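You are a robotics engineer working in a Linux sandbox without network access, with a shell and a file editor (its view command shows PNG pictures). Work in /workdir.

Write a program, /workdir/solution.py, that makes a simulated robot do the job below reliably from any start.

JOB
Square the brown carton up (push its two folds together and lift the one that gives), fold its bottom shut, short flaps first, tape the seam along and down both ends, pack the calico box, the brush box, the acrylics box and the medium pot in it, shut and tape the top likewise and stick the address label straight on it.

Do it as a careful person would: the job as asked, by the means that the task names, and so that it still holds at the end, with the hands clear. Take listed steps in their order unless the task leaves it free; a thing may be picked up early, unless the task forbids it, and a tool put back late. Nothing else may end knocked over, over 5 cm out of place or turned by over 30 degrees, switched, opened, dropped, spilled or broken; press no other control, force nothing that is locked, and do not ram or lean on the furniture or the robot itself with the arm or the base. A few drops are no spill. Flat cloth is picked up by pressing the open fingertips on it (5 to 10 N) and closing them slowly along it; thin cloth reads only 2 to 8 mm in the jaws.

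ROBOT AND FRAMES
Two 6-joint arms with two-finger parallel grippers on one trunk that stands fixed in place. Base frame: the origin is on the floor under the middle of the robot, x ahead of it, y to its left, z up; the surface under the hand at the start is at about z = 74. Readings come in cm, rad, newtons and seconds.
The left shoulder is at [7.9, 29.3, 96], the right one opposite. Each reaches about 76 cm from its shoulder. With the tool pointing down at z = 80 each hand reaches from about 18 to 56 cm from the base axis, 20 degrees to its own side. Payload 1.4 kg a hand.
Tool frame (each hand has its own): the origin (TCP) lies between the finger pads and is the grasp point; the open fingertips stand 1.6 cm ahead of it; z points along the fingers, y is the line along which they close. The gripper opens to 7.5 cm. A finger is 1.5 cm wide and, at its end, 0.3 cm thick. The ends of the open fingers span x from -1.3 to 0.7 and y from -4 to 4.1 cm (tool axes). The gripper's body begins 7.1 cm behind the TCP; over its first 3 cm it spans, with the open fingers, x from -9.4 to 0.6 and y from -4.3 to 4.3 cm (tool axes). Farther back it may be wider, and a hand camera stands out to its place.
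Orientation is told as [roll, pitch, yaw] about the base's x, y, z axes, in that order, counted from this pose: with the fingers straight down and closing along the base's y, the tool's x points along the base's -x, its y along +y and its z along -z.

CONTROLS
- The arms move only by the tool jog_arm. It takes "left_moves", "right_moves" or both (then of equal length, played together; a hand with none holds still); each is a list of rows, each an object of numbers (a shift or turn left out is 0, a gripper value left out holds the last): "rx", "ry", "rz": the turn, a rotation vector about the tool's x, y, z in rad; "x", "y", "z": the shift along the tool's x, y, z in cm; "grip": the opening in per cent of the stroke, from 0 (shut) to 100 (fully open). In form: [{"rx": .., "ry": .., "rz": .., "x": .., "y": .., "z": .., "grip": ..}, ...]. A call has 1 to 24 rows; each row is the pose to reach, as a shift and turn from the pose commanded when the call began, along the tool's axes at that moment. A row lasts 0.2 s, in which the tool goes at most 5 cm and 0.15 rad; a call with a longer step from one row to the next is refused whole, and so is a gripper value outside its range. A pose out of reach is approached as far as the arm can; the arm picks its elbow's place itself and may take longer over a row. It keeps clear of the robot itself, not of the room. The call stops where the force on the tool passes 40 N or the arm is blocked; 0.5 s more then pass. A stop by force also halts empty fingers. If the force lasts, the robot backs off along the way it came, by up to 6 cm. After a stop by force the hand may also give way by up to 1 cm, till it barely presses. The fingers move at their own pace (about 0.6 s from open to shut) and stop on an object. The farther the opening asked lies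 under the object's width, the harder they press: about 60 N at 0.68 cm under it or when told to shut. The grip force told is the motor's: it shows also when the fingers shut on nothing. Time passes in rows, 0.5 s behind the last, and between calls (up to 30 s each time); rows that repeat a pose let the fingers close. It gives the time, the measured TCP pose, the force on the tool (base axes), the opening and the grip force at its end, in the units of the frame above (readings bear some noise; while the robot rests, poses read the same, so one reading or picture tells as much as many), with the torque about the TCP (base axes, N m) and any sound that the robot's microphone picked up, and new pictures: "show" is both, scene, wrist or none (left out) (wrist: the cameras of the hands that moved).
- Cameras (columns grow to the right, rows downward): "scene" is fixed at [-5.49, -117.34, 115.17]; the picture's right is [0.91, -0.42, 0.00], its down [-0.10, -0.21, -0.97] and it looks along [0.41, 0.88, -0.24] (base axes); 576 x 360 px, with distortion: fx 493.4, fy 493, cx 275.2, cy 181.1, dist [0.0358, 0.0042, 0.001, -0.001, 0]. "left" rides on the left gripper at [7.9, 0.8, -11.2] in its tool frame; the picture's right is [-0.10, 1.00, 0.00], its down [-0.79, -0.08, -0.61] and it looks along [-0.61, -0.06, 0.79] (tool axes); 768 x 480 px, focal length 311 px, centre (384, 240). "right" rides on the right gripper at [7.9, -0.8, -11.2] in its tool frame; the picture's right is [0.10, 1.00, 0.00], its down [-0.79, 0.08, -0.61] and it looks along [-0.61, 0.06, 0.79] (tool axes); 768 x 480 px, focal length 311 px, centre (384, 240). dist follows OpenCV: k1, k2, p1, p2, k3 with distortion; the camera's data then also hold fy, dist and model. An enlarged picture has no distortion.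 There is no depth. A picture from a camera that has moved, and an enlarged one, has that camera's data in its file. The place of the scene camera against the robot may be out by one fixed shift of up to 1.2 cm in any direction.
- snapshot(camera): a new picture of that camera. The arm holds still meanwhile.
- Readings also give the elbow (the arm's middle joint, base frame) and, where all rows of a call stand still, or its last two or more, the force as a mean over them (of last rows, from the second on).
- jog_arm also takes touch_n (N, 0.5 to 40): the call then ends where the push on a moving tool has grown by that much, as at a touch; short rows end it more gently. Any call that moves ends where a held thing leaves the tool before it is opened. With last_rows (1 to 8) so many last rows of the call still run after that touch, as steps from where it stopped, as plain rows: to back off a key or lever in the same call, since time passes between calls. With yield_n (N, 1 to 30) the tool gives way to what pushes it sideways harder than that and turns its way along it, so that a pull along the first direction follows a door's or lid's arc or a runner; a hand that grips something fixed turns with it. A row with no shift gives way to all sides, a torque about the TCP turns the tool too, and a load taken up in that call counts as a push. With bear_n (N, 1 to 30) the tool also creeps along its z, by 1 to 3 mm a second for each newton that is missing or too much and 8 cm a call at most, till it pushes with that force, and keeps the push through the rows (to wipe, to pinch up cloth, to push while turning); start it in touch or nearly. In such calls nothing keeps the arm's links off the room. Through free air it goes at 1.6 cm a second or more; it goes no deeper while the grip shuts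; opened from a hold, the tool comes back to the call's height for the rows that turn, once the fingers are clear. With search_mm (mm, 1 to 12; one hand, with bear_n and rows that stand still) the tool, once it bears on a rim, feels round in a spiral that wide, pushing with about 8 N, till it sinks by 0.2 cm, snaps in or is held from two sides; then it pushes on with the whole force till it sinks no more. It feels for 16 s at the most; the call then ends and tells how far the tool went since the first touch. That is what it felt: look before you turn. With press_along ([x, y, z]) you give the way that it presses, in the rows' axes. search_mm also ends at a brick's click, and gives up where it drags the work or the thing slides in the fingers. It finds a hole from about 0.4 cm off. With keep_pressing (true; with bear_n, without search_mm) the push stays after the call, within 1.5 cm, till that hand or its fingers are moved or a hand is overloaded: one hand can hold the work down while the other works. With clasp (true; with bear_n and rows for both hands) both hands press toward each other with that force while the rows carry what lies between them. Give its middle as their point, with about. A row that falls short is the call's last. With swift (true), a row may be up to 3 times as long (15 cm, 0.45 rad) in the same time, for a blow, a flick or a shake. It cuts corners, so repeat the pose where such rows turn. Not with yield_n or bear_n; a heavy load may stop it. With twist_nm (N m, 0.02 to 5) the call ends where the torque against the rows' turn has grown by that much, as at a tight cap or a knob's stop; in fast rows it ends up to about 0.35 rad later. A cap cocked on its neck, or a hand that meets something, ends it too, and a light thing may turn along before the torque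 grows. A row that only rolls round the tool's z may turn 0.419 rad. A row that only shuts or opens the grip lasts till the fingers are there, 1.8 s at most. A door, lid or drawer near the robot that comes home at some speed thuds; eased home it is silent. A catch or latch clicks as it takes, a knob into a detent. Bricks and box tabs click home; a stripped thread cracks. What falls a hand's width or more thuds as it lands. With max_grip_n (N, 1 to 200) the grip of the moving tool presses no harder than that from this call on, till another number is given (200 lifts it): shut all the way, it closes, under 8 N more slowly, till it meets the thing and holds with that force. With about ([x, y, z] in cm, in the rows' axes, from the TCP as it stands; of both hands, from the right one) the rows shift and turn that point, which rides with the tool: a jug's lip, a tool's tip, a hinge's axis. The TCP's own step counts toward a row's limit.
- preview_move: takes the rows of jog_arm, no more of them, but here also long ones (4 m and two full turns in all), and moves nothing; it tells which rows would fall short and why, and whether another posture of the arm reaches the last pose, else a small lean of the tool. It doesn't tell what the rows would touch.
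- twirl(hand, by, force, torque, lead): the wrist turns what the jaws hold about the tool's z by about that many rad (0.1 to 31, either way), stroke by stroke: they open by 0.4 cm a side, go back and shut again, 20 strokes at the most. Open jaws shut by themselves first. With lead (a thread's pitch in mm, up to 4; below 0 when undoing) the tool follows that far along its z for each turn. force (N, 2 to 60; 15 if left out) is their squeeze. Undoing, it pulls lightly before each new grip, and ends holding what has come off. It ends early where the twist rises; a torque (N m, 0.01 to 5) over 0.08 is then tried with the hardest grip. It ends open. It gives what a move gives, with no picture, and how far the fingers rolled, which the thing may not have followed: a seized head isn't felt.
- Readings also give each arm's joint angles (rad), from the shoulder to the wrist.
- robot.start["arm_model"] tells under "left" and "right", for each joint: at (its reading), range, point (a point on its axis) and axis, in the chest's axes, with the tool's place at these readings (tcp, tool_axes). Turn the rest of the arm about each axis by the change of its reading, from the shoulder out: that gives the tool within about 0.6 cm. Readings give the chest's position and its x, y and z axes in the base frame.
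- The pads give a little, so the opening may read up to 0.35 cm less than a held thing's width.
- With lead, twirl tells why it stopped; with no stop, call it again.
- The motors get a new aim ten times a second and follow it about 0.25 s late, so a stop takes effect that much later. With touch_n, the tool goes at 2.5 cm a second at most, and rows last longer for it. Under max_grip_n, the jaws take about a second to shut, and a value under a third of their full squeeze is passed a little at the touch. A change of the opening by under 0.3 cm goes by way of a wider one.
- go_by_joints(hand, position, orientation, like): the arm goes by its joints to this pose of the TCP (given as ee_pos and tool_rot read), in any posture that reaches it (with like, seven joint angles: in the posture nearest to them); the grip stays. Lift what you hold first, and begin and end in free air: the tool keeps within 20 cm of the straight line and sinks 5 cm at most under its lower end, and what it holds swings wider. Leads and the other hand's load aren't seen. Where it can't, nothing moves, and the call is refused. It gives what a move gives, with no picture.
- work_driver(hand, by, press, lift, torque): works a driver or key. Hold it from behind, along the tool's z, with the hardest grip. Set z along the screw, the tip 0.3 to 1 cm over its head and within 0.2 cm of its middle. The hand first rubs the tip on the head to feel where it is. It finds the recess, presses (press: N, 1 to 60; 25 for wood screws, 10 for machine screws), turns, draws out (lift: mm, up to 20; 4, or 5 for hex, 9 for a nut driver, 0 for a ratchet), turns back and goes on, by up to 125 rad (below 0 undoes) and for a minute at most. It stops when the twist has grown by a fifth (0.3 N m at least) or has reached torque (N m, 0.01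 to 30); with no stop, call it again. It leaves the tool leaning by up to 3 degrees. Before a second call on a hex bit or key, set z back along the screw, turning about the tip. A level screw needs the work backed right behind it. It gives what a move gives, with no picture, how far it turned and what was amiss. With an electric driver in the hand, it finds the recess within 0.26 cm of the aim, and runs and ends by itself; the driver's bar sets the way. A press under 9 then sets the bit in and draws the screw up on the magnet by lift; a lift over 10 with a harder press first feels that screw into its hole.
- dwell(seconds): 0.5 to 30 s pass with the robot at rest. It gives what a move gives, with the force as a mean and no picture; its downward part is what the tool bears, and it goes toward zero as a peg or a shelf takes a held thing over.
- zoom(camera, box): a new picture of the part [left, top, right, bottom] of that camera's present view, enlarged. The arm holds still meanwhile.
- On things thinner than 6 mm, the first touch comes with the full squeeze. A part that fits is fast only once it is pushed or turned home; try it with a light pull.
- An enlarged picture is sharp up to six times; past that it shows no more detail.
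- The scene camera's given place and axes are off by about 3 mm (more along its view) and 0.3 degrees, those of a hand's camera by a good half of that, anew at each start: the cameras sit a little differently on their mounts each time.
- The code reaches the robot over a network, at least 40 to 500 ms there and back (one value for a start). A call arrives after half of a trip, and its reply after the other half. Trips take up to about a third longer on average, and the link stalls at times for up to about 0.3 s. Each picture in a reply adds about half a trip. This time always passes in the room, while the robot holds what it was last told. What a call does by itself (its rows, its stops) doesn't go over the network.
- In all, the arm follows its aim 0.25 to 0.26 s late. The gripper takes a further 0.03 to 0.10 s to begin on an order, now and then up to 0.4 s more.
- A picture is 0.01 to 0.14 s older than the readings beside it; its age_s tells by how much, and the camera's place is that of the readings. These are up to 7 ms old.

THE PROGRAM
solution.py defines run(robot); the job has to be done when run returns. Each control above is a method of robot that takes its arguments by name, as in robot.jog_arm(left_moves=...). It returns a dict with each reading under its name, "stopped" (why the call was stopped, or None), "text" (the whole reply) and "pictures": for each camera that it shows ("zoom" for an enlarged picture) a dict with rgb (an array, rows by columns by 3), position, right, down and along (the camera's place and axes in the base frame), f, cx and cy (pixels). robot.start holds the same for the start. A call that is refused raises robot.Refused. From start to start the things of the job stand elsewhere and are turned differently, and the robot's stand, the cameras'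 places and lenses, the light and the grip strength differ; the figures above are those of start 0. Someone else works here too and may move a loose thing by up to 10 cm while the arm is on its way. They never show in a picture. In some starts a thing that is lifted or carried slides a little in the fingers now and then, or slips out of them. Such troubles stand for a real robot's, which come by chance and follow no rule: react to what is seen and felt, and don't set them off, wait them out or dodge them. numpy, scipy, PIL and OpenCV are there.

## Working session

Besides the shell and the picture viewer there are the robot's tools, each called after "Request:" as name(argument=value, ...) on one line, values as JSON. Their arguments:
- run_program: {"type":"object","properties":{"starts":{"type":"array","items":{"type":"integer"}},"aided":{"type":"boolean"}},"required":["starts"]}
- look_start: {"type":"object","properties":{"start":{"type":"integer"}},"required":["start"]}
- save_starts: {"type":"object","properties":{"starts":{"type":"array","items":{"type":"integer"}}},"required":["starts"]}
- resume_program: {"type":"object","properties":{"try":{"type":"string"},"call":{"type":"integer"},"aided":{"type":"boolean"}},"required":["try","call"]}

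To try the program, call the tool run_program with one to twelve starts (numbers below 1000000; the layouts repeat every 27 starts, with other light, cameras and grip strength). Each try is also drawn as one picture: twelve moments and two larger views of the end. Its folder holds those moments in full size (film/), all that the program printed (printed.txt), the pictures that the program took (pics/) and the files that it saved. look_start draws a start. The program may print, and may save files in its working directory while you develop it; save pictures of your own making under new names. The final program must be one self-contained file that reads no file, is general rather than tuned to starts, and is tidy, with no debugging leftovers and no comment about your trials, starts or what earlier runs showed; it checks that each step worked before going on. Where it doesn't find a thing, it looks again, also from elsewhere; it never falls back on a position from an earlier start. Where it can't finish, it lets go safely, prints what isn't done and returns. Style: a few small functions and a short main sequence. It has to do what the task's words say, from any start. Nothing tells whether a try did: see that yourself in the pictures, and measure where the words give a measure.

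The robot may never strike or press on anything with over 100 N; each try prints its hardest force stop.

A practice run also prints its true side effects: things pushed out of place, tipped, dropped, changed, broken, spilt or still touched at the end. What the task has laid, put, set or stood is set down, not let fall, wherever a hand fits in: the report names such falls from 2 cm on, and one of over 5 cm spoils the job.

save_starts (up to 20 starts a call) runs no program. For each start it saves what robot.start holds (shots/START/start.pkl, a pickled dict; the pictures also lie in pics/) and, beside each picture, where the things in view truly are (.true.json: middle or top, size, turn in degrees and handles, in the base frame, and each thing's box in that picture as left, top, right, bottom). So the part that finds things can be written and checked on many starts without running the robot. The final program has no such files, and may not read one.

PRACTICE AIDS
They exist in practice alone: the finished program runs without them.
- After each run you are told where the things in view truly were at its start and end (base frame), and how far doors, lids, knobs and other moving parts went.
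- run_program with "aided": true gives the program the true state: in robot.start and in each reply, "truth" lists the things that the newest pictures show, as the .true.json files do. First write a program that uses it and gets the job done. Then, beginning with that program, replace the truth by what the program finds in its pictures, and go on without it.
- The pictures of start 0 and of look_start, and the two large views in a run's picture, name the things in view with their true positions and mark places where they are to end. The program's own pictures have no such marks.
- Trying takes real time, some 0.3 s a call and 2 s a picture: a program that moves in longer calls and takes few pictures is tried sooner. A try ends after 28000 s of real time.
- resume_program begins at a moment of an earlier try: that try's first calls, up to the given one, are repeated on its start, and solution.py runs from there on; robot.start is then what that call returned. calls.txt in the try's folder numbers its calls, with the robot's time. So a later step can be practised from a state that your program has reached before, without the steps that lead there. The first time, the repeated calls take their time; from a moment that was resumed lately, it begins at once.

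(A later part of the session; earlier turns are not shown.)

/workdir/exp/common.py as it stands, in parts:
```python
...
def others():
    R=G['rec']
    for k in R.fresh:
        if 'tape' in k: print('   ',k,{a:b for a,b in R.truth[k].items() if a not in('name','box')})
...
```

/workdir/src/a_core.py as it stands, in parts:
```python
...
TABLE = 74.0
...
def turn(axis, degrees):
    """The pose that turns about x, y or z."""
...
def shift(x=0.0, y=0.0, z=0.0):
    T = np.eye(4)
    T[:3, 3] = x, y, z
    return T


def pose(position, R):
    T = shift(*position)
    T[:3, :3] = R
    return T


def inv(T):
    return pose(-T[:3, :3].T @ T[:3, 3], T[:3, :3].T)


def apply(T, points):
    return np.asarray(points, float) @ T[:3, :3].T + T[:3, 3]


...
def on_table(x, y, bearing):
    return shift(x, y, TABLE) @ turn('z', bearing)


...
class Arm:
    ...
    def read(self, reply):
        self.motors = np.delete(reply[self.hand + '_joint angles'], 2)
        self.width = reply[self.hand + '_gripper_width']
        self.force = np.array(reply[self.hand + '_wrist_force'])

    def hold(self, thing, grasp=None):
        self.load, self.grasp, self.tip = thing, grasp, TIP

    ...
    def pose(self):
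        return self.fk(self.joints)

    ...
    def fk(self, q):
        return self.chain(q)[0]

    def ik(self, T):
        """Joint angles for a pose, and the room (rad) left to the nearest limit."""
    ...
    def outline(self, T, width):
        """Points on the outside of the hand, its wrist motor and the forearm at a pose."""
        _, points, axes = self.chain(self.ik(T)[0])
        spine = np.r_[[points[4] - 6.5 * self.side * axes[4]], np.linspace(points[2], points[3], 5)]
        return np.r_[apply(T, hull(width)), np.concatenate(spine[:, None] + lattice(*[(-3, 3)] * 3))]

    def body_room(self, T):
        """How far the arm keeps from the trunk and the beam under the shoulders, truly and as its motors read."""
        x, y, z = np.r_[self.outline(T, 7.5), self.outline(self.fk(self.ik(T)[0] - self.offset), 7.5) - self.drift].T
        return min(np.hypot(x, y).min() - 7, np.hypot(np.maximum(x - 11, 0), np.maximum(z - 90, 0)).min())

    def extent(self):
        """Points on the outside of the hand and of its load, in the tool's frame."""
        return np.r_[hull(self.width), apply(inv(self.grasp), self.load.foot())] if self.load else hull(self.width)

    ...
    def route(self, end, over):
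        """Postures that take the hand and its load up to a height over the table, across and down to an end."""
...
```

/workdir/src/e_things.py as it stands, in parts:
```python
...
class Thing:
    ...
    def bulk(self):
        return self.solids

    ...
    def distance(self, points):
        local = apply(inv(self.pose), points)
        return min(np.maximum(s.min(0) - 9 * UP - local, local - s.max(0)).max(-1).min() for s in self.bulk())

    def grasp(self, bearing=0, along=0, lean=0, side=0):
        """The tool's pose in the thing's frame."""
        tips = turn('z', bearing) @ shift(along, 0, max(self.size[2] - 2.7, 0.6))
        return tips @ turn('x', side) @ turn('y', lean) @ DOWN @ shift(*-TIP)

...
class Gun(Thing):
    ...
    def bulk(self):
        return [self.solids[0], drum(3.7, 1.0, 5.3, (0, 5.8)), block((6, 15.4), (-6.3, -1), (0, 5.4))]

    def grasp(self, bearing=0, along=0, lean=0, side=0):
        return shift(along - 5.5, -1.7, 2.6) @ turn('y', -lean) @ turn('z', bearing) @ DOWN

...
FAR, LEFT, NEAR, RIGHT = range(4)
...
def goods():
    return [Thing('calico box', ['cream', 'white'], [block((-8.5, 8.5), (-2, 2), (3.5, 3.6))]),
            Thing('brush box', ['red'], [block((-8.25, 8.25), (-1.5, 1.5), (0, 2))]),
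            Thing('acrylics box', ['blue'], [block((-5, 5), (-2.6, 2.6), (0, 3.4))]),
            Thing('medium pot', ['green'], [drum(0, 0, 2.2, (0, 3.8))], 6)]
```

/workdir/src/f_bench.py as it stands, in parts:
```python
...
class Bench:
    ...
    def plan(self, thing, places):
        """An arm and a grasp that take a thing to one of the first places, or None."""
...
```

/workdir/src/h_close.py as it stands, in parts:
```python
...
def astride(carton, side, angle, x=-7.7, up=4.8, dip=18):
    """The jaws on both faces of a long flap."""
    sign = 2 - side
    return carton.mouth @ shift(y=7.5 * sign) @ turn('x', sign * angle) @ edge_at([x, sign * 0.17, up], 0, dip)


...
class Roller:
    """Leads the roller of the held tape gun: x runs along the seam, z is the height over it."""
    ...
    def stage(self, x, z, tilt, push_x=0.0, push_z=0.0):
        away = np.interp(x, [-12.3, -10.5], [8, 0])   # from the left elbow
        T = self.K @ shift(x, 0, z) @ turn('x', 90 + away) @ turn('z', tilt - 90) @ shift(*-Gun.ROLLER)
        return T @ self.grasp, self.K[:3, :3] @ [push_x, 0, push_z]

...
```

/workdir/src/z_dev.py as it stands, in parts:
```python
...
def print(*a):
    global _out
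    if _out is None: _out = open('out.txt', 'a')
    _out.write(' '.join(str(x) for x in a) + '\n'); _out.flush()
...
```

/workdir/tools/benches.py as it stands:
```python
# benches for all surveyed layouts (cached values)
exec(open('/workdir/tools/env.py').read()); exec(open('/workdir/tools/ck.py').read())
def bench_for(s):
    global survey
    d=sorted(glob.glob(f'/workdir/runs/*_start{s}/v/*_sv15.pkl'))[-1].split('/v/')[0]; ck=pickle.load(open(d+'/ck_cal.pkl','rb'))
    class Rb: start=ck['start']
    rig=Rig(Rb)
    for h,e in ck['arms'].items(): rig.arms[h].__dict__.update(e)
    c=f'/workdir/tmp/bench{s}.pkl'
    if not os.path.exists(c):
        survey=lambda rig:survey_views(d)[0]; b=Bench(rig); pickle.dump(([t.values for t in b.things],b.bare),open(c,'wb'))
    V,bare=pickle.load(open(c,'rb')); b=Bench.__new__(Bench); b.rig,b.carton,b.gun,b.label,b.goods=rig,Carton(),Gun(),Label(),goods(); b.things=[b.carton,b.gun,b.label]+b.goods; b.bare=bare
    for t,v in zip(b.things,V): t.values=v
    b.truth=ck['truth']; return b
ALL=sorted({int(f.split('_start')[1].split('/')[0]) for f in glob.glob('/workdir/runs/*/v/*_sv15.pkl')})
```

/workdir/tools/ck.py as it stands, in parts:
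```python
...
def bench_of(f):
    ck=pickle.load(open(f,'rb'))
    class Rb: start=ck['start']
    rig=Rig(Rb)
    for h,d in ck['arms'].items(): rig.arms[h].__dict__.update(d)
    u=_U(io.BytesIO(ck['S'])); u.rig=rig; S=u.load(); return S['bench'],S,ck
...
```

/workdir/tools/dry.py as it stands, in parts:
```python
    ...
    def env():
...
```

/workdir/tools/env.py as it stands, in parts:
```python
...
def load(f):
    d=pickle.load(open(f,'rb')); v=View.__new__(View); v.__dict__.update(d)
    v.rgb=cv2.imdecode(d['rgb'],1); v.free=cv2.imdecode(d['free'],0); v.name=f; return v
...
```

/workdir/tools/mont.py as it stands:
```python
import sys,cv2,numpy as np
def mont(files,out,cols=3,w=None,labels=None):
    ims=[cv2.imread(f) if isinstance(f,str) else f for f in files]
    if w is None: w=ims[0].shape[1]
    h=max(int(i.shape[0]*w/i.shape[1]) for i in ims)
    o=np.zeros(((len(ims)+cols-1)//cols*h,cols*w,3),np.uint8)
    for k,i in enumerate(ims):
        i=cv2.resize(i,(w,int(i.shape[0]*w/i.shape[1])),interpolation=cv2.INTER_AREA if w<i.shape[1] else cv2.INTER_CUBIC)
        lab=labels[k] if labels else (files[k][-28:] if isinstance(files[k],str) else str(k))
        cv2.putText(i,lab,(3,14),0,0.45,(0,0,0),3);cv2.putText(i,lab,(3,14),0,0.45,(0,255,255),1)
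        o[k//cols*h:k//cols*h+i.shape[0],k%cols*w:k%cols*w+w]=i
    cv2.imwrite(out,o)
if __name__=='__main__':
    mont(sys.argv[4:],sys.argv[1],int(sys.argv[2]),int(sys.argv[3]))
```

```bash
cd /workdir && python3 - <<'EOF'
import pickle,glob,numpy as np
for s in (155,151,138):
    last=None
    for n,k,r in pickle.load(open(f'runs/118_start{s}/log.pkl','rb')):
        for t in r.get('truth',[]):
            if t['name']=='red tape gun':
                x=(tuple(np.round(t['centre'])),round(t['yaw']),t.get('tilt'))
                if x!=last: print(s,n,t['centre'],t['yaw'],t.get('tilt'),{a:b for a,b in t.items() if a in('handles','handle')})
                last=x
EOF
```

```text
155 19 [65.0, -59.5, 76.9] 26.0 0 {'handles': [[57.3, -65.1, 76.9]]}
155 116 [64.6, -60.3, 76.9] -12.0 0 {'handles': [[55.1, -60.1, 76.9]]}
155 126 [64.7, -60.2, 76.9] -13.0 0 {'handles': [[55.2, -59.8, 76.9]]}
155 127 [57.1, -48.3, 78.9] 43.0 1 {'handles': [[51.4, -55.9, 78.9]]}
155 128 [57.2, -48.4, 76.9] 43.0 1 {'handles': [[51.5, -56.1, 76.9]]}
155 129 [57.2, -48.5, 76.9] 43.0 0 {'handles': [[51.5, -56.1, 76.9]]}
155 189 [57.3, -48.5, 76.9] 42.0 0 {'handles': [[51.5, -56.0, 76.9]]}
155 191 [57.1, -48.3, 82.0] 41.0 2 {'handles': [[51.2, -55.8, 82.1]]}
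155 192 [36.7, -58.0, 89.3] 125.0 36 {'handles': [[42.6, -63.6, 94.3]]}
155 193 [59.5, -37.8, 109.2] -57.0 90 {'handles': [[57.6, -35.1, 118.1]]}
155 200 [74.1, -49.5, 76.9] 106.0 0 {'handles': [[78.4, -58.0, 76.9]]}
151 19 [64.1, -52.0, 76.9] 10.0 0 {'handles': [[55.2, -55.4, 76.9]]}
151 71 [56.8, -50.4, 79.0] 36.0 1 {'handles': [[50.3, -57.3, 79.0]]}
151 72 [57.1, -50.6, 77.0] 37.0 1 {'handles': [[50.7, -57.5, 76.9]]}
151 73 [57.1, -50.6, 76.9] 37.0 0 {'handles': [[50.7, -57.6, 76.9]]}
151 138 [57.2, -50.6, 76.9] 36.0 0 {'handles': [[50.7, -57.6, 76.9]]}
151 140 [57.0, -50.3, 82.6] 36.0 2 {'handles': [[50.4, -57.2, 82.7]]}
151 141 [36.8, -59.6, 89.1] 123.0 38 {'handles': [[42.3, -65.2, 94.5]]}
151 142 [64.1, -33.8, 109.9] -43.0 91 {'handles': [[61.6, -31.3, 118.7]]}
151 143 [57.9, -27.7, 100.5] -51.0 89 {'handles': [[55.8, -25.6, 109.5]]}
151 144 [57.3, -27.1, 100.2] -56.0 89 {'handles': [[55.6, -25.3, 109.4]]}
151 145 [57.2, -27.0, 100.1] -54.0 89 {'handles': [[55.5, -25.2, 109.3]]}
151 146 [57.2, -27.0, 100.5] -55.0 89 {'handles': [[55.5, -25.2, 109.7]]}
151 147 [57.2, -27.0, 104.6] -53.0 89 {'handles': [[55.5, -25.2, 113.8]]}
151 148 [57.9, -27.8, 107.8] -48.0 90 {'handles': [[56.5, -26.3, 117.1]]}
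151 149 [55.6, -25.3, 107.4] 178.0 89 {'handles': [[54.5, -24.1, 116.8]]}
151 150 [55.9, -25.3, 106.9] 25.0 90 {'handles': [[54.7, -24.1, 116.3]]}
151 151 [55.7, -25.3, 106.7] 11.0 90 {'handles': [[54.5, -24.1, 116.0]]}
151 152 [51.5, -21.4, 107.4] -44.0 90 {'handles': [[48.9, -19.0, 116.2]]}
151 153 [51.5, -21.3, 107.4] -43.0 90 {'handles': [[48.9, -18.9, 116.2]]}
151 154 [42.7, -13.3, 107.5] -43.0 90 {'handles': [[38.6, -9.5, 115.1]]}
151 155 [36.4, -7.6, 106.7] -43.0 89 {'handles': [[31.1, -2.6, 112.8]]}
151 156 [36.2, -7.4, 106.6] -44.0 89 {'handles': [[31.0, -2.3, 112.7]]}
151 158 [34.3, -5.4, 106.2] -45.0 88 {'handles': [[28.7, 0.0, 111.7]]}
151 160 [33.8, -5.0, 106.2] -45.0 89 {'handles': [[28.3, 0.4, 111.7]]}
151 161 [29.3, -2.9, 105.5] -36.0 96 {'handles': [[22.8, 2.2, 110.2]]}
151 162 [29.4, -3.0, 105.7] -36.0 97 {'handles': [[22.9, 2.1, 110.4]]}
151 163 [29.4, -3.0, 105.6] -37.0 97 {'handles': [[22.9, 2.1, 110.4]]}
151 164 [29.0, -2.9, 102.1] -36.0 97 {'handles': [[22.5, 2.2, 106.8]]}
151 166 [29.7, -3.3, 102.4] -34.0 98 {'handles': [[23.1, 1.5, 107.3]]}
151 167 [29.3, -3.3, 102.4] -36.0 96 {'handles': [[22.8, 1.8, 107.2]]}
151 168 [29.8, -3.6, 98.7] -37.0 96 {'handles': [[23.3, 1.5, 103.5]]}
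151 170 [30.9, -5.1, 99.9] -31.0 96 {'handles': [[25.9, -1.7, 107.2]]}
151 171 [29.1, -3.1, 111.0] -32.0 97 {'handles': [[23.8, 0.7, 117.8]]}
151 172 [29.1, -3.1, 110.9] -33.0 96 {'handles': [[23.7, 0.8, 117.8]]}
151 173 [65.1, -34.9, 112.5] -38.0 93 {'handles': [[62.1, -32.1, 121.1]]}
151 174 [36.4, -59.2, 89.2] 122.0 38 {'handles': [[41.8, -64.9, 94.5]]}
151 175 [57.1, -50.6, 89.6] 36.0 2 {'handles': [[50.5, -57.5, 89.5]]}
151 176 [57.0, -50.6, 82.7] 37.0 0 {'handles': [[50.5, -57.6, 82.8]]}
151 177 [57.0, -50.5, 79.7] 37.0 0 {'handles': [[50.5, -57.4, 79.8]]}
151 178 [57.0, -50.4, 76.9] 37.0 0 {'handles': [[50.6, -57.4, 76.9]]}
151 435 [56.6, -50.0, 82.2] 36.0 2 {'handles': [[50.1, -57.0, 82.2]]}
151 436 [37.2, -58.6, 89.0] 124.0 36 {'handles': [[42.9, -64.2, 94.1]]}
151 437 [68.3, -31.3, 101.8] -40.0 90 {'handles': [[65.6, -29.0, 110.7]]}
151 438 [61.0, -26.3, 90.8] -60.0 88 {'handles': [[59.2, -24.4, 100.0]]}
151 439 [61.0, -26.0, 91.7] -52.0 89 {'handles': [[59.2, -24.3, 100.9]]}
151 441 [60.9, -26.0, 93.1] -50.0 89 {'handles': [[59.0, -24.3, 102.2]]}
151 442 [60.9, -26.3, 95.7] -61.0 88 {'handles': [[59.2, -24.7, 105.0]]}
151 443 [60.8, -26.5, 96.7] -65.0 88 {'handles': [[59.2, -24.8, 105.9]]}
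151 444 [60.8, -26.5, 97.1] -66.0 88 {'handles': [[59.2, -24.8, 106.3]]}
151 445 [61.5, -26.5, 99.7] -57.0 90 {'handles': [[60.0, -25.3, 109.0]]}
151 446 [59.3, -24.3, 99.4] 149.0 90 {'handles': [[58.0, -23.2, 108.8]]}
151 447 [59.1, -24.2, 99.4] 158.0 90 {'handles': [[57.9, -23.2, 108.8]]}
151 448 [59.3, -24.9, 100.5] 168.0 89 {'handles': [[58.2, -23.8, 109.8]]}
151 449 [59.6, -24.4, 99.5] 12.0 91 {'handles': [[58.1, -23.4, 108.8]]}
151 450 [59.6, -24.4, 99.3] 59.0 90 {'handles': [[58.2, -23.4, 108.6]]}
151 451 [55.4, -21.1, 100.0] -36.0 90 {'handles': [[52.4, -18.9, 108.8]]}
151 452 [54.6, -20.6, 100.0] -36.0 91 {'handles': [[51.7, -18.4, 108.8]]}
151 453 [54.4, -20.3, 100.0] -37.0 91 {'handles': [[51.6, -18.1, 108.8]]}
151 455 [46.0, -13.7, 100.0] -36.0 91 {'handles': [[41.4, -10.2, 107.6]]}
151 456 [45.6, -13.5, 100.0] -37.0 91 {'handles': [[41.0, -10.0, 107.6]]}
151 457 [45.3, -13.2, 100.0] -37.0 91 {'handles': [[40.7, -9.8, 107.6]]}
151 458 [38.8, -8.1, 99.3] -37.0 90 {'handles': [[33.0, -3.8, 105.5]]}
151 459 [36.7, -6.4, 98.8] -38.0 89 {'handles': [[30.6, -1.6, 104.4]]}
151 460 [36.3, -6.0, 98.8] -38.0 89 {'handles': [[30.2, -1.2, 104.3]]}
151 461 [31.3, -4.5, 97.2] -32.0 95 {'handles': [[24.4, -0.1, 102.1]]}
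151 462 [31.3, -4.7, 97.4] -32.0 96 {'handles': [[24.5, -0.2, 102.2]]}
151 464 [31.2, -4.6, 93.7] -32.0 96 {'handles': [[24.3, -0.1, 98.5]]}
151 465 [31.1, -4.7, 95.2] -31.0 97 {'handles': [[24.3, -0.3, 100.1]]}
151 466 [31.8, -4.6, 93.6] -29.0 96 {'handles': [[24.9, -0.4, 98.6]]}
151 467 [31.3, -4.8, 94.2] -32.0 96 {'handles': [[24.5, -0.3, 99.1]]}
151 468 [31.3, -4.9, 95.0] -32.0 96 {'handles': [[24.5, -0.4, 99.9]]}
151 469 [31.7, -5.8, 90.2] -34.0 95 {'handles': [[24.9, -1.0, 94.9]]}
151 471 [32.7, -6.4, 92.3] -24.0 97 {'handles': [[27.5, -3.6, 99.7]]}
151 472 [30.8, -4.5, 103.3] -26.0 97 {'handles': [[25.2, -1.3, 110.3]]}
151 475 [69.5, -33.1, 104.7] -36.0 92 {'handles': [[66.5, -30.6, 113.4]]}
151 476 [85.3, -38.6, 76.9] 144.0 0 {'handles': [[93.9, -42.6, 76.9]]}
138 19 [58.6, -52.8, 76.9] 18.0 0 {'handles': [[50.2, -57.4, 76.9]]}
138 88 [58.0, -50.5, 76.9] 43.0 0 {'handles': [[52.3, -58.2, 76.9]]}
138 159 [58.5, -51.0, 76.9] 42.0 0 {'handles': [[52.7, -58.5, 76.9]]}
138 161 [58.2, -51.9, 77.2] 43.0 4 {'handles': [[52.6, -59.6, 76.5]]}
138 162 [58.1, -52.3, 76.9] 42.0 0 {'handles': [[52.4, -59.9, 76.9]]}
138 208 [57.2, -51.8, 76.9] 14.0 0 {'handles': [[48.6, -55.8, 76.9]]}
138 215 [57.9, -49.8, 79.9] 42.0 1 {'handles': [[52.2, -57.4, 80.0]]}
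138 216 [58.1, -49.5, 76.9] 43.0 0 {'handles': [[52.4, -57.2, 76.9]]}
138 228 [58.3, -49.7, 76.9] 42.0 0 {'handles': [[52.6, -57.2, 76.9]]}
138 230 [58.2, -49.5, 81.8] 42.0 2 {'handles': [[52.4, -57.0, 81.8]]}
138 231 [38.9, -58.8, 88.9] 122.0 37 {'handles': [[44.4, -64.7, 93.9]]}
138 232 [64.8, -31.6, 110.3] -34.0 91 {'handles': [[62.0, -29.4, 119.1]]}
138 233 [57.5, -26.1, 99.9] -46.0 89 {'handles': [[55.4, -24.2, 109.0]]}
138 234 [57.0, -25.5, 100.1] -41.0 90 {'handles': [[55.1, -24.0, 109.3]]}
138 236 [56.9, -25.5, 100.7] -41.0 90 {'handles': [[55.1, -23.9, 109.9]]}
138 237 [56.9, -25.5, 104.5] -41.0 90 {'handles': [[55.0, -23.9, 113.7]]}
138 238 [56.9, -25.5, 104.7] -42.0 90 {'handles': [[55.1, -24.0, 113.9]]}
138 239 [57.6, -25.9, 107.9] -31.0 90 {'handles': [[56.0, -24.7, 117.2]]}
138 240 [55.3, -24.0, 107.2] 148.0 90 {'handles': [[54.0, -23.0, 116.6]]}
138 241 [55.1, -23.9, 107.5] 143.0 90 {'handles': [[53.9, -22.9, 116.8]]}
138 242 [55.4, -23.8, 106.7] 57.0 91 {'handles': [[54.0, -22.8, 116.1]]}
138 243 [55.3, -23.8, 106.7] 56.0 91 {'handles': [[54.0, -22.8, 116.0]]}
138 244 [51.1, -20.6, 107.4] -36.0 91 {'handles': [[48.3, -18.4, 116.2]]}
138 245 [50.5, -20.2, 107.4] -38.0 90 {'handles': [[47.7, -17.9, 116.2]]}
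138 247 [50.2, -19.8, 107.4] -38.0 91 {'handles': [[47.5, -17.6, 116.3]]}
138 248 [41.8, -12.9, 107.5] -38.0 90 {'handles': [[37.3, -9.3, 115.1]]}
138 249 [41.7, -12.7, 107.5] -39.0 90 {'handles': [[37.2, -9.1, 115.0]]}
138 251 [35.2, -7.1, 106.6] -39.0 89 {'handles': [[29.4, -2.4, 112.6]]}
138 252 [35.0, -6.9, 106.6] -40.0 89 {'handles': [[29.3, -2.2, 112.6]]}
138 253 [32.9, -5.1, 106.2] -40.0 89 {'handles': [[26.9, -0.2, 111.6]]}
138 254 [32.6, -4.9, 106.2] -39.0 89 {'handles': [[26.6, 0.0, 111.6]]}
138 255 [27.5, -3.3, 105.1] -33.0 96 {'handles': [[20.7, 1.4, 109.7]]}
138 258 [27.5, -3.3, 101.9] -33.0 96 {'handles': [[20.6, 1.4, 106.5]]}
138 259 [27.2, -3.3, 101.9] -33.0 96 {'handles': [[20.3, 1.4, 106.5]]}
138 261 [28.0, -3.4, 102.0] -29.0 97 {'handles': [[21.0, 0.9, 106.9]]}
138 262 [27.7, -3.7, 101.9] -33.0 96 {'handles': [[20.7, 1.0, 106.3]]}
138 264 [28.6, -4.4, 98.3] -33.0 96 {'handles': [[21.7, 0.3, 102.8]]}
138 266 [29.8, -6.0, 99.5] -28.0 96 {'handles': [[24.6, -2.9, 106.8]]}
138 267 [28.7, -4.4, 110.7] -28.0 96 {'handles': [[23.2, -1.0, 117.6]]}
138 269 [65.2, -32.6, 108.7] -40.0 90 {'handles': [[62.7, -30.4, 117.6]]}
138 270 [38.7, -58.8, 89.7] 120.0 37 {'handles': [[44.0, -64.8, 94.8]]}
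138 271 [57.9, -49.7, 87.4] 41.0 1 {'handles': [[52.0, -57.1, 87.5]]}
138 272 [57.9, -49.8, 82.7] 42.0 1 {'handles': [[52.2, -57.3, 82.9]]}
138 273 [58.0, -49.8, 79.7] 42.0 1 {'handles': [[52.3, -57.4, 79.9]]}
138 274 [58.0, -49.8, 77.1] 43.0 1 {'handles': [[52.3, -57.4, 77.3]]}
138 275 [58.1, -49.7, 76.9] 42.0 0 {'handles': [[52.4, -57.3, 76.9]]}
138 511 [58.2, -49.7, 81.7] 42.0 2 {'handles': [[52.4, -57.3, 81.7]]}
138 512 [41.7, -59.4, 88.6] 124.0 40 {'handles': [[47.1, -64.8, 94.1]]}
138 513 [69.0, -31.7, 100.9] -42.0 89 {'handles': [[66.6, -29.6, 109.9]]}
138 514 [61.4, -26.6, 91.7] -51.0 89 {'handles': [[59.4, -24.7, 100.8]]}
138 515 [60.9, -26.1, 92.1] -50.0 89 {'handles': [[59.1, -24.5, 101.3]]}
138 517 [60.9, -26.1, 92.6] -54.0 89 {'handles': [[59.2, -24.5, 101.8]]}
138 518 [61.0, -26.1, 96.0] -55.0 89 {'handles': [[59.3, -24.5, 105.2]]}
138 519 [61.0, -26.1, 96.5] -57.0 89 {'handles': [[59.3, -24.5, 105.7]]}
138 520 [61.6, -26.2, 100.0] -44.0 90 {'handles': [[60.1, -24.9, 109.3]]}
138 521 [59.1, -24.3, 99.4] 174.0 90 {'handles': [[57.9, -23.3, 108.8]]}
138 522 [59.8, -24.1, 99.6] 25.0 91 {'handles': [[58.2, -23.2, 108.9]]}
138 523 [59.4, -24.1, 99.3] 33.0 91 {'handles': [[58.0, -23.1, 108.6]]}
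138 524 [55.0, -21.3, 100.0] -38.0 90 {'handles': [[52.1, -19.1, 108.8]]}
138 525 [54.5, -20.8, 100.0] -39.0 90 {'handles': [[51.7, -18.5, 108.8]]}
138 526 [54.5, -20.8, 100.0] -40.0 90 {'handles': [[51.7, -18.5, 108.8]]}
138 527 [45.6, -14.1, 100.0] -38.0 90 {'handles': [[41.1, -10.5, 107.6]]}
138 528 [45.4, -14.0, 100.0] -39.0 90 {'handles': [[40.9, -10.4, 107.6]]}
138 529 [38.8, -8.7, 99.2] -38.0 89 {'handles': [[33.0, -4.2, 105.3]]}
138 530 [36.5, -6.8, 98.8] -38.0 89 {'handles': [[30.4, -2.0, 104.2]]}
138 531 [31.1, -5.1, 97.4] -32.0 95 {'handles': [[24.2, -0.5, 102.1]]}
138 532 [31.2, -5.2, 97.5] -32.0 95 {'handles': [[24.3, -0.7, 102.2]]}
138 533 [31.1, -5.1, 97.3] -32.0 95 {'handles': [[24.2, -0.6, 102.1]]}
138 534 [30.9, -5.0, 96.7] -33.0 95 {'handles': [[24.2, -0.4, 101.5]]}
138 536 [31.2, -4.5, 94.7] -33.0 97 {'handles': [[24.4, 0.1, 99.5]]}
138 537 [31.8, -4.4, 95.2] -29.0 98 {'handles': [[24.8, -0.2, 100.1]]}
138 538 [31.3, -5.3, 95.6] -33.0 97 {'handles': [[24.5, -0.4, 100.1]]}
138 539 [32.1, -5.9, 91.4] -34.0 96 {'handles': [[25.2, -1.0, 95.8]]}
138 541 [33.1, -7.0, 92.8] -27.0 97 {'handles': [[27.9, -3.9, 100.1]]}
138 542 [32.1, -5.9, 104.0] -28.0 97 {'handles': [[26.5, -2.5, 110.9]]}
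138 543 [32.1, -5.9, 104.1] -28.0 98 {'handles': [[26.5, -2.5, 111.0]]}
138 545 [68.7, -34.3, 103.0] -39.0 91 {'handles': [[66.1, -32.0, 111.8]]}
138 546 [38.9, -59.0, 91.0] 121.0 39 {'handles': [[44.2, -64.9, 96.2]]}
138 547 [58.1, -49.2, 85.8] 43.0 1 {'handles': [[52.5, -56.9, 85.7]]}
138 548 [58.3, -49.2, 83.3] 43.0 0 {'handles': [[52.7, -56.9, 83.2]]}
138 549 [58.5, -49.4, 80.6] 44.0 1 {'handles': [[52.9, -57.1, 80.6]]}
138 550 [58.2, -49.2, 77.0] 44.0 1 {'handles': [[52.6, -56.9, 77.0]]}
138 551 [58.2, -49.3, 76.9] 44.0 0 {'handles': [[52.6, -57.0, 76.9]]}
138 599 [58.3, -49.3, 76.9] 43.0 0 {'handles': [[52.6, -56.9, 76.9]]}
138 600 [58.3, -52.4, 79.5] 20.0 2 {'handles': [[50.1, -57.2, 79.4]]}
138 601 [58.2, -52.5, 77.0] 19.0 1 {'handles': [[49.9, -57.2, 77.0]]}
138 602 [58.2, -52.6, 76.9] 19.0 0 {'handles': [[49.9, -57.2, 76.9]]}
```

```bash
cd /workdir && sed -i 's/FAILED|^end/^end/' ms && cat > tools/t_falls.py <<'EOF'
import pickle,glob,re,numpy as np
N=0
for d in sorted(glob.glob('runs/*_start*')):
    try: txt=open(d+'/out.txt').read()
    except: continue
    if int(d[5:8])<85: continue
    N+=len(re.findall(r'14\.5,-5\.0,8\.0',txt))
    for m in re.finditer(r'Mishap: the ([a-z ]+) (?:is not in|slipped out of) the fingers.\n   at \[(\d+)\] (\S+)',txt):
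        n=int(m[2]); name={'tape gun':'red tape gun'}.get(m[1],m[1])
        try: L=pickle.load(open(d+'/log.pkl','rb'))
        except: continue
        T=[(k,t) for k,_,r in L for t in r.get('truth',[]) if t['name']==name]
        b=[(k,t) for k,t in T if k<n and t['centre'][2]>77.5 and k>n-12][-1:]; a=[(k,t) for k,t in T if k>=n][1:2]
        f=lambda x:' '.join(f"[{k}] {np.round(t['centre']).astype(int)} y{t['yaw']:.0f} t{t['tilt']}" for k,t in x)
        print(d[5:],m[1][:6],n,'>'.join(m[3].split('>')[1:]).replace('>send>_check>check_load','')[-34:],'|',f(b),'->',f(a))
print(N,'tapings')
EOF
python3 tools/t_falls.py
```

```text
086_start1 calico 31 aside>carry>take>_check>check_load |  -> [32] [33 -7 76] y27 t0
093_start10 tape g 233 run_tape>swing | [232] [ 66 -30 110] y-29 t93 -> [234] [ 56 -58  77] y142 t176
109_start10 brush  44 set_aside>carry>put_down>swing |  -> [45] [45  0 75] y13 t0
109_start10 calico 293 pack>take>_check>check_load |  -> [294] [44  3 76] y25 t0
110_start33 medium 388 pack>lower_in>swing |  -> [389] [48  4 76] y-52 t0
110_start65 tape g 254 run_tape>move |  -> [255] [ 59 -50  77] y48 t0
111_start104 tape g 71 ready_gun>carry>put_down>swing |  -> [72] [ 62 -55  77] y23 t0
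111_start84 tape g 514 run_tape>swing | [513] [ 58 -50  82] y42 t1 -> [525] [ 55 -53  77] y57 t0
111_start84 tape g 719 carry>take>_check>check_load |  -> [720] [ 62 -48  77] y29 t0
114_start121 tape g 578 run_tape>swing | [577] [ 66 -34 111] y-36 t93 -> [579] [ 47 -67  77] y110 t179
114_start124 brush  291 pack>lower_in>swing |  -> [292] [37  2 75] y33 t0
114_start124 tape g 458 run_tape | [457] [ 63 -17  87] y60 t4 -> [459] [ 64 -17  87] y60 t6
114_start124 tape g 873 run_tape>swing | [872] [ 41 -57  88] y127 t41 -> 
114_start128 tape g 231 run_tape>swing | [230] [ 65 -34 111] y-37 t92 -> [232] [ 55 -61  77] y137 t176
114_start129 tape g 471 run_tape>move |  -> [472] [ 58 -50  77] y44 t0
118_start135 medium 335 ck>bring_near>carry>put_down>swing |  -> [336] [63 -2  2] y161 t88
118_start138 tape g 89 ready_gun>carry>put_down>move |  -> [90] [ 58 -50  77] y43 t0
118_start138 tape g 161 run_tape>move |  -> [162] [ 58 -52  77] y42 t0
118_start138 medium 419 pack>lower_in>swing |  -> [420] [38  4 76] y-100 t0
118_start151 brush  266 pack>lower_in>swing |  -> [267] [36  1 75] y32 t0
118_start151 tape g 476 run_tape>swing | [475] [ 70 -33 105] y-36 t92 -> [477] [ 85 -39  77] y144 t0
118_start155 tape g 201 run_tape | [193] [ 60 -38 109] y-57 t90 -> [202] [ 74 -50  77] y106 t0
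118_start156 acryli 346 ck>bring_near>carry>put_down>swing |  -> [347] [36  3 76] y-153 t0
138 tapings
```

```bash
cd /workdir && ./lg 118:135 325 336 150; ./lg 118:135 40 45 150;  ./lg 118:144 366 450 150 | grep -v "^inhand\|^style" | cut -c1-150 | tail -42; python3 - <<'EOF'
import pickle,numpy as np
for n,k,r in pickle.load(open('runs/118_start135/log.pkl','rb')):
    if 333<=n<=336: print(n,k,r.get('left_ee_pos'),r.get('left_gripper_width'),r.get('stopped'))
EOF
```

```text
[326] find medium  s0.82 58.2,25.1,0.1  err .1,0,-2.9
[328] find medium  s0.83 58.2,24.7,0.4  err .1,-.4,-2.6
[332] find medium  s0.83 58.5,24.6,0.6  err .4,-.5,-2.4
Mishap: the medium pot is not in the fingers. <thud, thud>
   at [335] pack_goods>pack>bring_near>carry>put_down>swing>send>_check>check_load
[40] find carton  s0.93 51.0,-23.2,-97.1,3.6  err -.1,.1,.2,1.6
   [43] !! stopped in row 12 (left hand): the force on the tool passed its limit at 40 N
[368] find medium  s0.83 51.9,16.3,0.0  err .4,-1.7,-1.0
[377] find medium  s0.84 37.1,1.9,30.0  err .4,-.8,-2.0
Mishap: the medium pot is out of reach.
   at [377] pack_goods>pack
[385] find carton  s0.72 47.3,-15.1,-40.3,88.0 -15,0,1,0 err 0,-.6,-.3,-2.0 91 F -1 -1 -1 -1
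[387] find medium  s0.84 36.8,2.1,30.0  err .1,-.6,-2.0
[389] find medium  s0.84 36.8,2.1,30.0  err .1,-.6,-2.0
[391] find medium  s0.84 36.7,3.0,30.3  err .0,.3,-1.7
[395] find medium  s0.81 36.9,3.2,30.3  err .2,.5,-1.7
[402] find carton  s0.78 47.8,-15.7,-41.3,87.7 -10,-1,-1,-2 err .6,-1.3,-.8,-3.5 91 F -1 -1 -1 -1
[405] in r d-.4,-.3,0 F0,0,-0 | C-1.3,.5 y1 W91 F ? -1 ? -1
[408] out | C-1.3,.5 y1 W91 F -1 -1 -1 -1
[411] find carton  s0.89 47.2,-14.8,-40.4,88.8 1,1,-0,1 err .0,-.3,.1,-2.4 91 F -1 -1 -1 -1
== checkpoint pack at call 411, 985 s, real 1389
[413] find tape g  s0.89 58.3,-48.0,42.0  err .1,-.3,-1.0
== checkpoint stand3 at call 413, 989 s, real 1393
[416] far l d0,-.2,-.1 F-1,0,1 r d-.4,-.3,0 F0,1,-5 | C.1,.2 y1 W91 F 110 -1 -1 -1
[419] back l d-.3,-.3,-.2 F1,0,-1 r d0,-.2,-.6 F-0,-0,2 | C-.3,.3 y1 W91 F 59 ? 3 -1
[420] near l d.1,-.1,.6 F3,-0,-7 r d.2,-.2,-.6 F-0,-0,2 | C-.1,.3 y1 W91 F 59 ? 89 -0
[422] both l d.1,-.1,.6 F4,-1,-7 r d-.7,-.2,.1 F1,0,-3 | C-.1,.3 y1 W91 F 90 -1 89 -0
[423] fork l d-.3,1.3,-1.0 F2,-2,-5 | C-.1,.2 y1 W91 F 91 -1 109 -1
[424] roll 0.37 l d-.6,-.9,.3 F-2,2,-2 r d-.1,.5,.1 F0,-1,-3 | C0,1.3 y-4 W91 F 96 -1 99 57
   [425] !! stopped in row 7 (left hand): blocked
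[425] tip l d-.3,-.2,-.4 F4,-1,-1 | C.2,1.3 y-4 W91 F 92 -1 86 27
[426] off l d.2,-.4,.8 F0,0,-1 | C.4,1.3 y-5
[427] free | C.2,1.3 y-4 W91 F 81 -1 86 26
[429] find carton  s0.93 48.4,-14.2,-44.8,88.9 84,2,82,27 err .1,-.3,.1,-2.3 91 F 81 -1 86 26
[432] pinch 0.3 l d-.1,-.7,-.3 F1,1,-0 | C-.1,.2 y-0 W91 F 82 -1 86 27
[433] 77 l d-.3,-.7,.4 F3,-0,-5 r d-.3,-.2,0 F0,0,-0 | C-.5,2.1 y5 W91 F 88 -1 89 72
   [434] !! stopped in row 11 (left hand): blocked
   [435] !! stopped in row 2 (left hand): blocked
[435] open l d.1,.2,-.1 F-6,2,3 | C0,2.1 y3 W91 F 83 -1 87 34
[436] off l d.2,-.8,.7 F-5,2,1 | C0,2.1 y3
[439] find carton  s0.89 48.4,-15.2,-39.0,88.7 87,1,83,35 err -.2,-.4,.0,-1.3 91 F 83 -1 87 34
[442] pinch 0.3 l d.1,-.1,.2 F-2,0,1 | C-.1,.4 y-0 W91 F 83 2 87 34
[445] first l d.1,-.5,.1 F-4,1,-3 r d.2,1.6,-.3 F0,-2,-7 | C-.3,.4 y-0 W91 F 90 2 90 90
   [446] !! left hand out of reach: row 15 (row 15: meet the robot's body; short by 0.9 cm and 0.14 rad)
   [448] !! left hand out of reach: row 1 (row 1: meet the robot's body; short by 0.5 cm and 0.035 rad)
   [450] !! left hand out of reach: row 1 (row 1: meet the robot's body; short by 0.6 cm and 0.035 rad)
333 jog_arm [57.86, 25.06, 76.48] 5.98 None
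334 jog_arm [58.01, 25.02, 76.56] 4.22 None
335 jog_arm [36.17, 2.46, 79.68] 0.94 stopped in row 18 (left hand): the held thing left the tool; the commanded pose is now the measured one
336 zoom None None None
```

```bash
cd /workdir; cat tools/ck.py; cat > /tmp/t.py <<'EOF'
exec(open('tools/env.py').read()); exec(open('tools/ck.py').read())
EOF
grep -n "def \|^class " tools/dry.py | head -40; cat dryall; ./lg 118:135 38 48 170
```

```text
import io
class _U(pickle.Unpickler):
    def persistent_load(s,k): return s.rig if k=='rig' else globals()[k]
def bench_of(f):
    ck=pickle.load(open(f,'rb'))
    class Rb: start=ck['start']
    rig=Rig(Rb)
    for h,d in ck['arms'].items(): rig.arms[h].__dict__.update(d)
    u=_U(io.BytesIO(ck['S'])); u.rig=rig; S=u.load(); return S['bench'],S,ck
def draw_map(b,k=4,extra=()):
    im=cv2.resize(np.dstack([b.bare*60+30]*3).astype(np.uint8),None,fx=k,fy=k,interpolation=0); px=lambda p:((np.array(p)[...,:2]-b.CORNER[:2]+.5)*k).round().astype(np.int32)
    for th in list(b.things)+list(extra):
        for s in th.bulk(): cv2.polylines(im,[cv2.convexHull(px(apply(th.pose,s)))],True,(0,255,255) if th in b.things else (0,0,255),1)
    for a in b.rig.arms.values(): cv2.circle(im,tuple(px(a.base).tolist()),48*k,(255,100,0),1)
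    for x in range(0,100,10):
        for y in range(-90,60,10): cv2.circle(im,tuple(px([x,y]).tolist()),1+(x%50==0 and y%50==0)*2,(255,255,255),-1)
    return im.transpose(1,0,2)[::-1,::-1][5*k:85*k,10*k:145*k]
15:    def survey(rig):
23:    def env():
36:        def __init__(s):
38:        def jog_arm(s,**k):
52:        def snapshot(s,camera): return dict(pictures=ck['start']['pictures'])
53:        def zoom(s,camera,box): return dict(pictures={'zoom':ck['start']['pictures']['scene']})
54:        def dwell(s,seconds): s.t+=seconds; return s.jog_arm()
56:    def run_joints(rig,paths,grips=None,**k):
79:    def move(rig,left=None,right=None,**k):
#!/bin/bash
# ./dryall starts... : dry runs, two at a time, worst value per kind of message
cd /workdir; mkdir -p tmp/d; rm -f tmp/d/*
printf '%s\n' "$@" | xargs -P2 -I{} sh -c 'python3 tools/dry.py {} > tmp/d/{}.txt 2>&1'
python3 - <<'P'
import glob,re,collections
D=collections.defaultdict(dict)
for f in sorted(glob.glob('/workdir/tmp/d/*.txt'),key=lambda f:int(f.split('/')[-1][:-4])):
    s=f.split('/')[-1][:-4]
    for l in open(f):
        l=l.strip()
        if l.startswith(('##','style','end ','strip','tape ','label ','inhand','tip ')): continue
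        m=re.match(r'lean (\w+):\d+ (\w+) ([\d.]+)cm (\d+)deg',l)
        if m: k=f'lean {m[1]} {m[2]}'; D[k][s]=min(D[k].get(s,(0,'')),(-int(m[4]),'' if m[3]=='0.0' else m[3]+'cm')); continue
        m=re.match(r'([\w>]+) \d+ (.*)',l)
        if not m or l.startswith('at'): print(s,l); continue
        for p in m[2].split('; '):
            w=p.split()
            if w[0]=='limit': k,v=f'{m[1]} limit {w[1]} {w[2]}',(-float(w[3]),'')
            else: k,v=f"{m[1].replace('>travel>swing','>T').replace('persevere>','')} {w[0]}",(float(w[1]),w[2])
            D[k][s]=min(D[k].get(s,(9,'')),v)
for k,d in D.items():
    o=sorted(d.items(),key=lambda t:t[1]); print(k,f'n={len(d)}:',', '.join(f'{s}: {v[0]} {v[1]}' for s,v in o[:3]))
P
[38] find calico  s0.94 45.0,21.8,45.1  err .2,.1,.1
== checkpoint room at call 38, 89 s, real 154
[40] find carton  s0.93 51.0,-23.2,-97.1,3.6  err -.1,.1,.2,1.6
   [43] !! stopped in row 12 (left hand): the force on the tool passed its limit at 40 N
[47] find carton  s0.95 47.7,-21.6,-79.5,3.6  err .0,.1,.3,1.6
```

```bash
cd /workdir; cat > /tmp/t.py <<'EOF'
exec(open('tools/env.py').read()); exec(open('tools/ck.py').read())
b,S,ck=bench_of('runs/118_start135/ck_over.pkl'); b.carton.values[:3]=b.stand
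for t in b.goods[:3]: b.things.remove(t)
pot=b.goods[3]; arm,grasp,place=b.plan(pot,iter([np.array([36.6,2.3,30.])]))
arm.goal=arm.ik(pot.pose@grasp)[0]; arm.width=4.3; arm.hold(pot,grasp); T=on_table(*place)@grasp
for lift in (3,5.5,7.5,10,20):
    R=arm.route(T,lift)[4:-4]
    print(lift,[(o.name[:3],round(min(o.distance(apply(arm.fk(q),arm.extent())) for q in R),1)) for o in b.others(pot)],[tuple(arm.fk(q)[:2,3].round()) for q in R][::2])
print()
for s in (144,142,156,132,133,136,137,138,148,151):
    b,S,ck=bench_of(f'runs/118_start{s}/ck_stand3.pkl'); a=b.rig.left; c=b.carton
    o=''
    for v in ((47.2,-16.3,-42),(48.4,-15.2,-39),(45,-16,-34)):
        c.values[:3]=v; o+=' | '+' '.join(f'{a.body_room(astride(c,LEFT,g)):.1f}' for g in (0,40,60,70,78))
    print(s,np.degrees(a.offset).round(1),o)
EOF
python3 /tmp/t.py 2>&1 | sed 's/np.float64//g'; ./lg 118:144 517 536 150 | grep -v '!!'; ./lg 118:142 445 467 150
```

```text
3 [('car', (0.7)), ('tap', (36.6)), ('add', (1.7))] [((58.0), (26.0)), ((52.0), (16.0)), ((45.0), (8.0)), ((36.0), (3.0))]
5.5 [('car', (0.7)), ('tap', (36.6)), ('add', (2.0))] [((58.0), (26.0)), ((52.0), (16.0)), ((45.0), (8.0)), ((36.0), (3.0))]
7.5 [('car', (2.2)), ('tap', (36.6)), ('add', (2.0))] [((58.0), (26.0)), ((52.0), (16.0)), ((45.0), (8.0)), ((36.0), (3.0))]
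10 [('car', (3.2)), ('tap', (36.6)), ('add', (2.5))] [((58.0), (26.0)), ((52.0), (16.0)), ((45.0), (8.0)), ((36.0), (3.0))]
20 [('car', (4.6)), ('tap', (36.6)), ('add', (12.5))] [((58.0), (26.0)), ((52.0), (16.0)), ((45.0), (8.0)), ((36.0), (3.0))]

144 [-0.2 -0.6  1.1  7.7 -1.1  0.9]  | 14.3 8.9 5.4 4.7 3.7 | 14.5 9.3 5.9 5.3 4.2 | 11.7 6.2 2.7 2.0 1.6
142 [ 0.4 -0.1  0.3  2.9  1.2 -2. ]  | 15.3 10.4 7.4 6.5 5.6 | 15.5 10.8 8.0 6.9 6.1 | 13.0 7.9 4.6 4.1 3.1
156 [ 0.1  0.1  0.6  1.6 -1.2 -3.6]  | 15.2 10.4 7.6 6.5 5.7 | 15.4 10.6 8.2 6.9 6.2 | 12.9 7.8 4.7 4.2 3.1
132 [ 0.2  0.5  0.3  2.2 -0.4  2. ]  | 15.2 10.4 7.7 6.5 5.7 | 15.4 10.7 8.2 7.0 6.2 | 12.9 7.9 4.8 4.3 3.2
133 [ 0.2  0.5 -0.1  1.3  1.1  2.3]  | 15.4 10.7 8.1 6.9 6.1 | 15.6 11.0 8.6 7.4 6.7 | 13.2 8.2 5.3 4.7 3.6
136 [ 0.5  0.7 -0.3 -2.7  1.7 -2. ]  | 14.8 10.3 8.2 6.9 6.1 | 14.9 10.6 8.7 7.4 6.6 | 12.7 7.8 5.3 4.7 3.6
137 [ 0.5 -0.1  0.1 -2.8 -0.1 -2.6]  | 15.1 10.5 8.3 6.9 6.1 | 15.2 10.7 8.8 7.4 6.7 | 13.0 8.0 5.4 4.7 3.6
138 [-0.4  0.1 -0.3 -3.3  0.1 -0.5]  | 14.8 10.2 8.2 6.8 6.0 | 14.9 10.5 8.7 7.2 6.5 | 12.7 7.7 5.3 4.6 3.5
148 [ 0.7  0.3 -0.  -0.7  2.9 -0.9]  | 15.2 10.7 8.3 7.1 6.3 | 15.3 10.9 8.9 7.5 6.8 | 13.1 8.2 5.5 4.9 3.8
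151 [-0.5  0.2 -0.4 -1.  -1.2 -0.5]  | 15.3 10.7 8.3 7.0 6.2 | 15.4 10.9 8.9 7.5 6.8 | 13.2 8.2 5.5 4.8 3.7
   at [517] close_carton>fold_flaps>fold_long_flaps>crease_long_flap>move
[526] find carton  s0.95 48.0,-15.3,-37.2,88.9 90,39,94,53 err .1,-.4,-.2,-1.1 91 F 87 38 88 52
[528] find tape g  s0.86 58.0,-48.2,44.1  err -.2,-.5,1.1
[531] pinch 0.3 l d.1,0,.0 F-1,-0,-0 | C-.3,.3 y0 W91 F 88 40 88 52
[534] first l d.1,-.3,-.2 F-2,0,-4 r d-.1,1.7,-.2 F0,-2,-7 | C-.5,.3 y0 W91 F 90 41 90 90
[446] open l d0,.2,-.2 F1,-0,-0 | C.1,.5 y0 W92 F 82 -1 88 36
[447] off l d.3,-.2,.7 F-3,1,1 | C.1,.5 y0
[449] find carton  s0.90 47.4,-16.1,-41.2,87.4 86,2,85,36 err -.2,-.1,.8,-2.6 92 F 82 -1 88 36
[452] pinch 0.28 l d.2,.4,.2 F-2,-0,1 | C.1,.1 y0 W92 F 82 2 88 35
[455] first l d.1,1.1,-.1 F-4,-1,-3 r d-.7,-4.2,-.6 F0,4,-9 | C.2,1.5 y4 W92 F 83 2 88 37
   [456] !! left hand out of reach: row 15 (row 15: meet the robot's body; short by 0.4 cm and 0.07 rad)
   [458] !! left hand out of reach: row 1 (row 1: meet the robot's body; short by 1.0 cm and 0.052 rad)
[459] 77 l d0,.8,.1 F2,1,-1 r d-.6,-4.2,-.6 F0,4,-9 | C.0,1.5 y4 W90 F 89 74 88 36
[461] open l d-.2,.7,-.5 F-3,-1,1 | C.0,1.5 y4 W90 F 86 39 86 36
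[462] off l d.3,.6,.9 F3,-1,-3 | C.1,1.5 y4
[466] find carton  s0.95 48.7,-15.4,-36.9,90.2 86,38,94,92 err .2,-.4,.1,.2 90 F 86 39 86 36
   tip 3.8,-8.4,-.2
Mishap: the flaps are not held shut.
   at [466] close_carton>fold_flaps>fold_long_flaps>held_shut
```

```bash
cd /workdir && cat > /tmp/t.py <<'EOF'
exec(open('tools/env.py').read()); exec(open('tools/ck.py').read())
np.set_printoptions(precision=0)
for s in (144,133):
  b,S,ck=bench_of(f'runs/118_start{s}/ck_stand3.pkl'); a=b.rig.left; c=b.carton; c.values[:3]=47.2,-16.3,-42
  for dip in (18,12,6): print(s,dip,[(round(a.body_room(T),1),round(a.ik(T)[1],2),round(a.outline(T,1)[:,2].min()-74)) for T in (astride(c,LEFT,g,dip=dip) for g in (0,40,78))])
b,S,ck=bench_of(f'runs/118_start133/ck_fold1.pkl'); arm=b.rig.right; gun=b.gun; grasp=gun.grasp(180,0,20); arm.hold(gun,grasp); R=Roller(b)
C=on_table(*b.stand); P=np.concatenate(gun.bulk())
def G_(x,y,yaw,e):
    T=C@shift(x,y)@turn('z',yaw)@turn('y',e)@shift(-3.7,-1,-2.9)
    return shift(z=TABLE+3-apply(T,P)[:,2].min())@T
print(apply(inv(C)@gun.pose,[3.7,1,0]),gun.values[2]+42)
for k in ((30,-14,85,0),(27,-15,110,8),(25,-16,135,22),(23,-16,160,38),(22,-16,185,52),(22,-15,210,62),(22,-13,235,70),(22,-9,255,76),(22,-3,268,82)):
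    T=G_(*k); q,r=arm.ik(T@grasp); print(k,np.degrees(q),round(r,2),'nose',apply(T,Gun.ROLLER),'roll',apply(T,[3.7,1,2.9]),'body',round(arm.body_room(T@grasp)),'cart',round(b.carton.distance(np.r_[arm.outline(T@grasp,2.3),apply(T,P)]),1))
T=R.stage(17,-12.3,10)[0]; print(np.degrees(arm.ik(T)[0]),round(arm.ik(T)[1],2),apply(inv(C)@T@inv(grasp),[3.7,1,2.9]))
# table's near edge
exec(open('tools/benches.py').read())
for s in (0,9,20,21,13,7,24,2):
    bb=bench_for(s); print(s,[int(np.argmax(bb.bare[y+90])) for y in(-20,-30,-40,-50,-60)],[int(np.argmax(bb.bare[y+90])+bb.bare[y+90].sum()) for y in(-20,-30,-40,-50,-60)])
EOF
python3 /tmp/t.py 2>&1 | sed 's/np.float64//g'
```

```text
144 18 [((14.3), (0.64), 10), ((8.9), (0.49), 9), ((3.7), (0.04), 7)]
144 12 [((13.3), (0.41), 8), ((7.7), (0.28), 8), ((3.9), (-0.07), 7)]
144 6 [((11.6), (0.18), 7), ((7.1), (0.08), 7), ((4.3), (-0.16), 7)]
133 18 [((15.4), (0.76), 10), ((10.7), (0.6), 9), ((6.1), (0.17), 7)]
133 12 [((15.4), (0.54), 8), ((10.1), (0.4), 8), ((6.4), (0.07), 7)]
133 6 [((14.0), (0.32), 7), ((9.7), (0.21), 7), ((6.8), (-0.02), 7)]
[ 31. -13.   0.] 85.09658851649851
(30, -14, 85, 0) [-37.  64.  55.  58.  70. 100.] 0.25 nose [ 70. -43.  80.] roll [ 59. -45.  80.] body 19 cart 14.0
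(27, -15, 110, 8) [-34.  80.  14.  89.  78.  78.] -0.93 nose [ 65. -37.  80.] roll [ 56. -44.  82.] body 17 cart 10.9
(25, -16, 135, 22) [-27.  74.  14.  91.  92.  60.] -1.6 nose [ 59. -34.  80.] roll [ 54. -44.  84.] body 19 cart 6.9
(23, -16, 160, 38) [-18.  68.  14.  85. 102.  42.] -0.92 nose [ 54. -32.  80.] roll [ 52. -42.  86.] body 22 cart 2.7
(22, -16, 185, 52) [-12.  42.  56.  52. 103.  22.] 0.44 nose [ 50. -33.  80.] roll [ 51. -42.  88.] body 25 cart 1.3
(22, -15, 210, 62) [-10.  26.  82.  30.  91.   1.] 0.89 nose [ 49. -34.  79.] roll [ 52. -41.  89.] body 26 cart 3.7
(22, -13, 235, 70) [-12.  19.  94.  19.  71. -16.] 1.1 nose [ 49. -34.  79.] roll [ 53. -39.  89.] body 25 cart 3.4
(22, -9, 255, 76) [-12.  21.  92.  20.  54. -30.] 0.92 nose [ 51. -33.  79.] roll [ 56. -36.  89.] body 26 cart 3.2
(22, -3, 268, 82) [-10.  29.  85.  21.  43. -35.] 0.73 nose [ 55. -29.  79.] roll [ 60. -32.  89.] body 27 cart 3.2
[ -8.  18. 105.  -5.  45. -32.] 0.77 [21. -1. 17.]
0 [36, 37, 38, 44, 47] [76, 78, 84, 100, 100]
9 [36, 39, 42, 44, 47] [76, 79, 83, 100, 100]
20 [34, 37, 39, 42, 45] [74, 77, 79, 100, 100]
21 [34, 36, 39, 42, 45] [73, 76, 79, 90, 100]
13 [31, 34, 37, 40, 43] [71, 74, 77, 100, 100]
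7 [31, 34, 37, 40, 43] [71, 74, 77, 100, 100]
24 [31, 34, 37, 40, 43] [71, 74, 85, 100, 100]
2 [31, 33, 36, 39, 42] [70, 73, 92, 100, 100]
```

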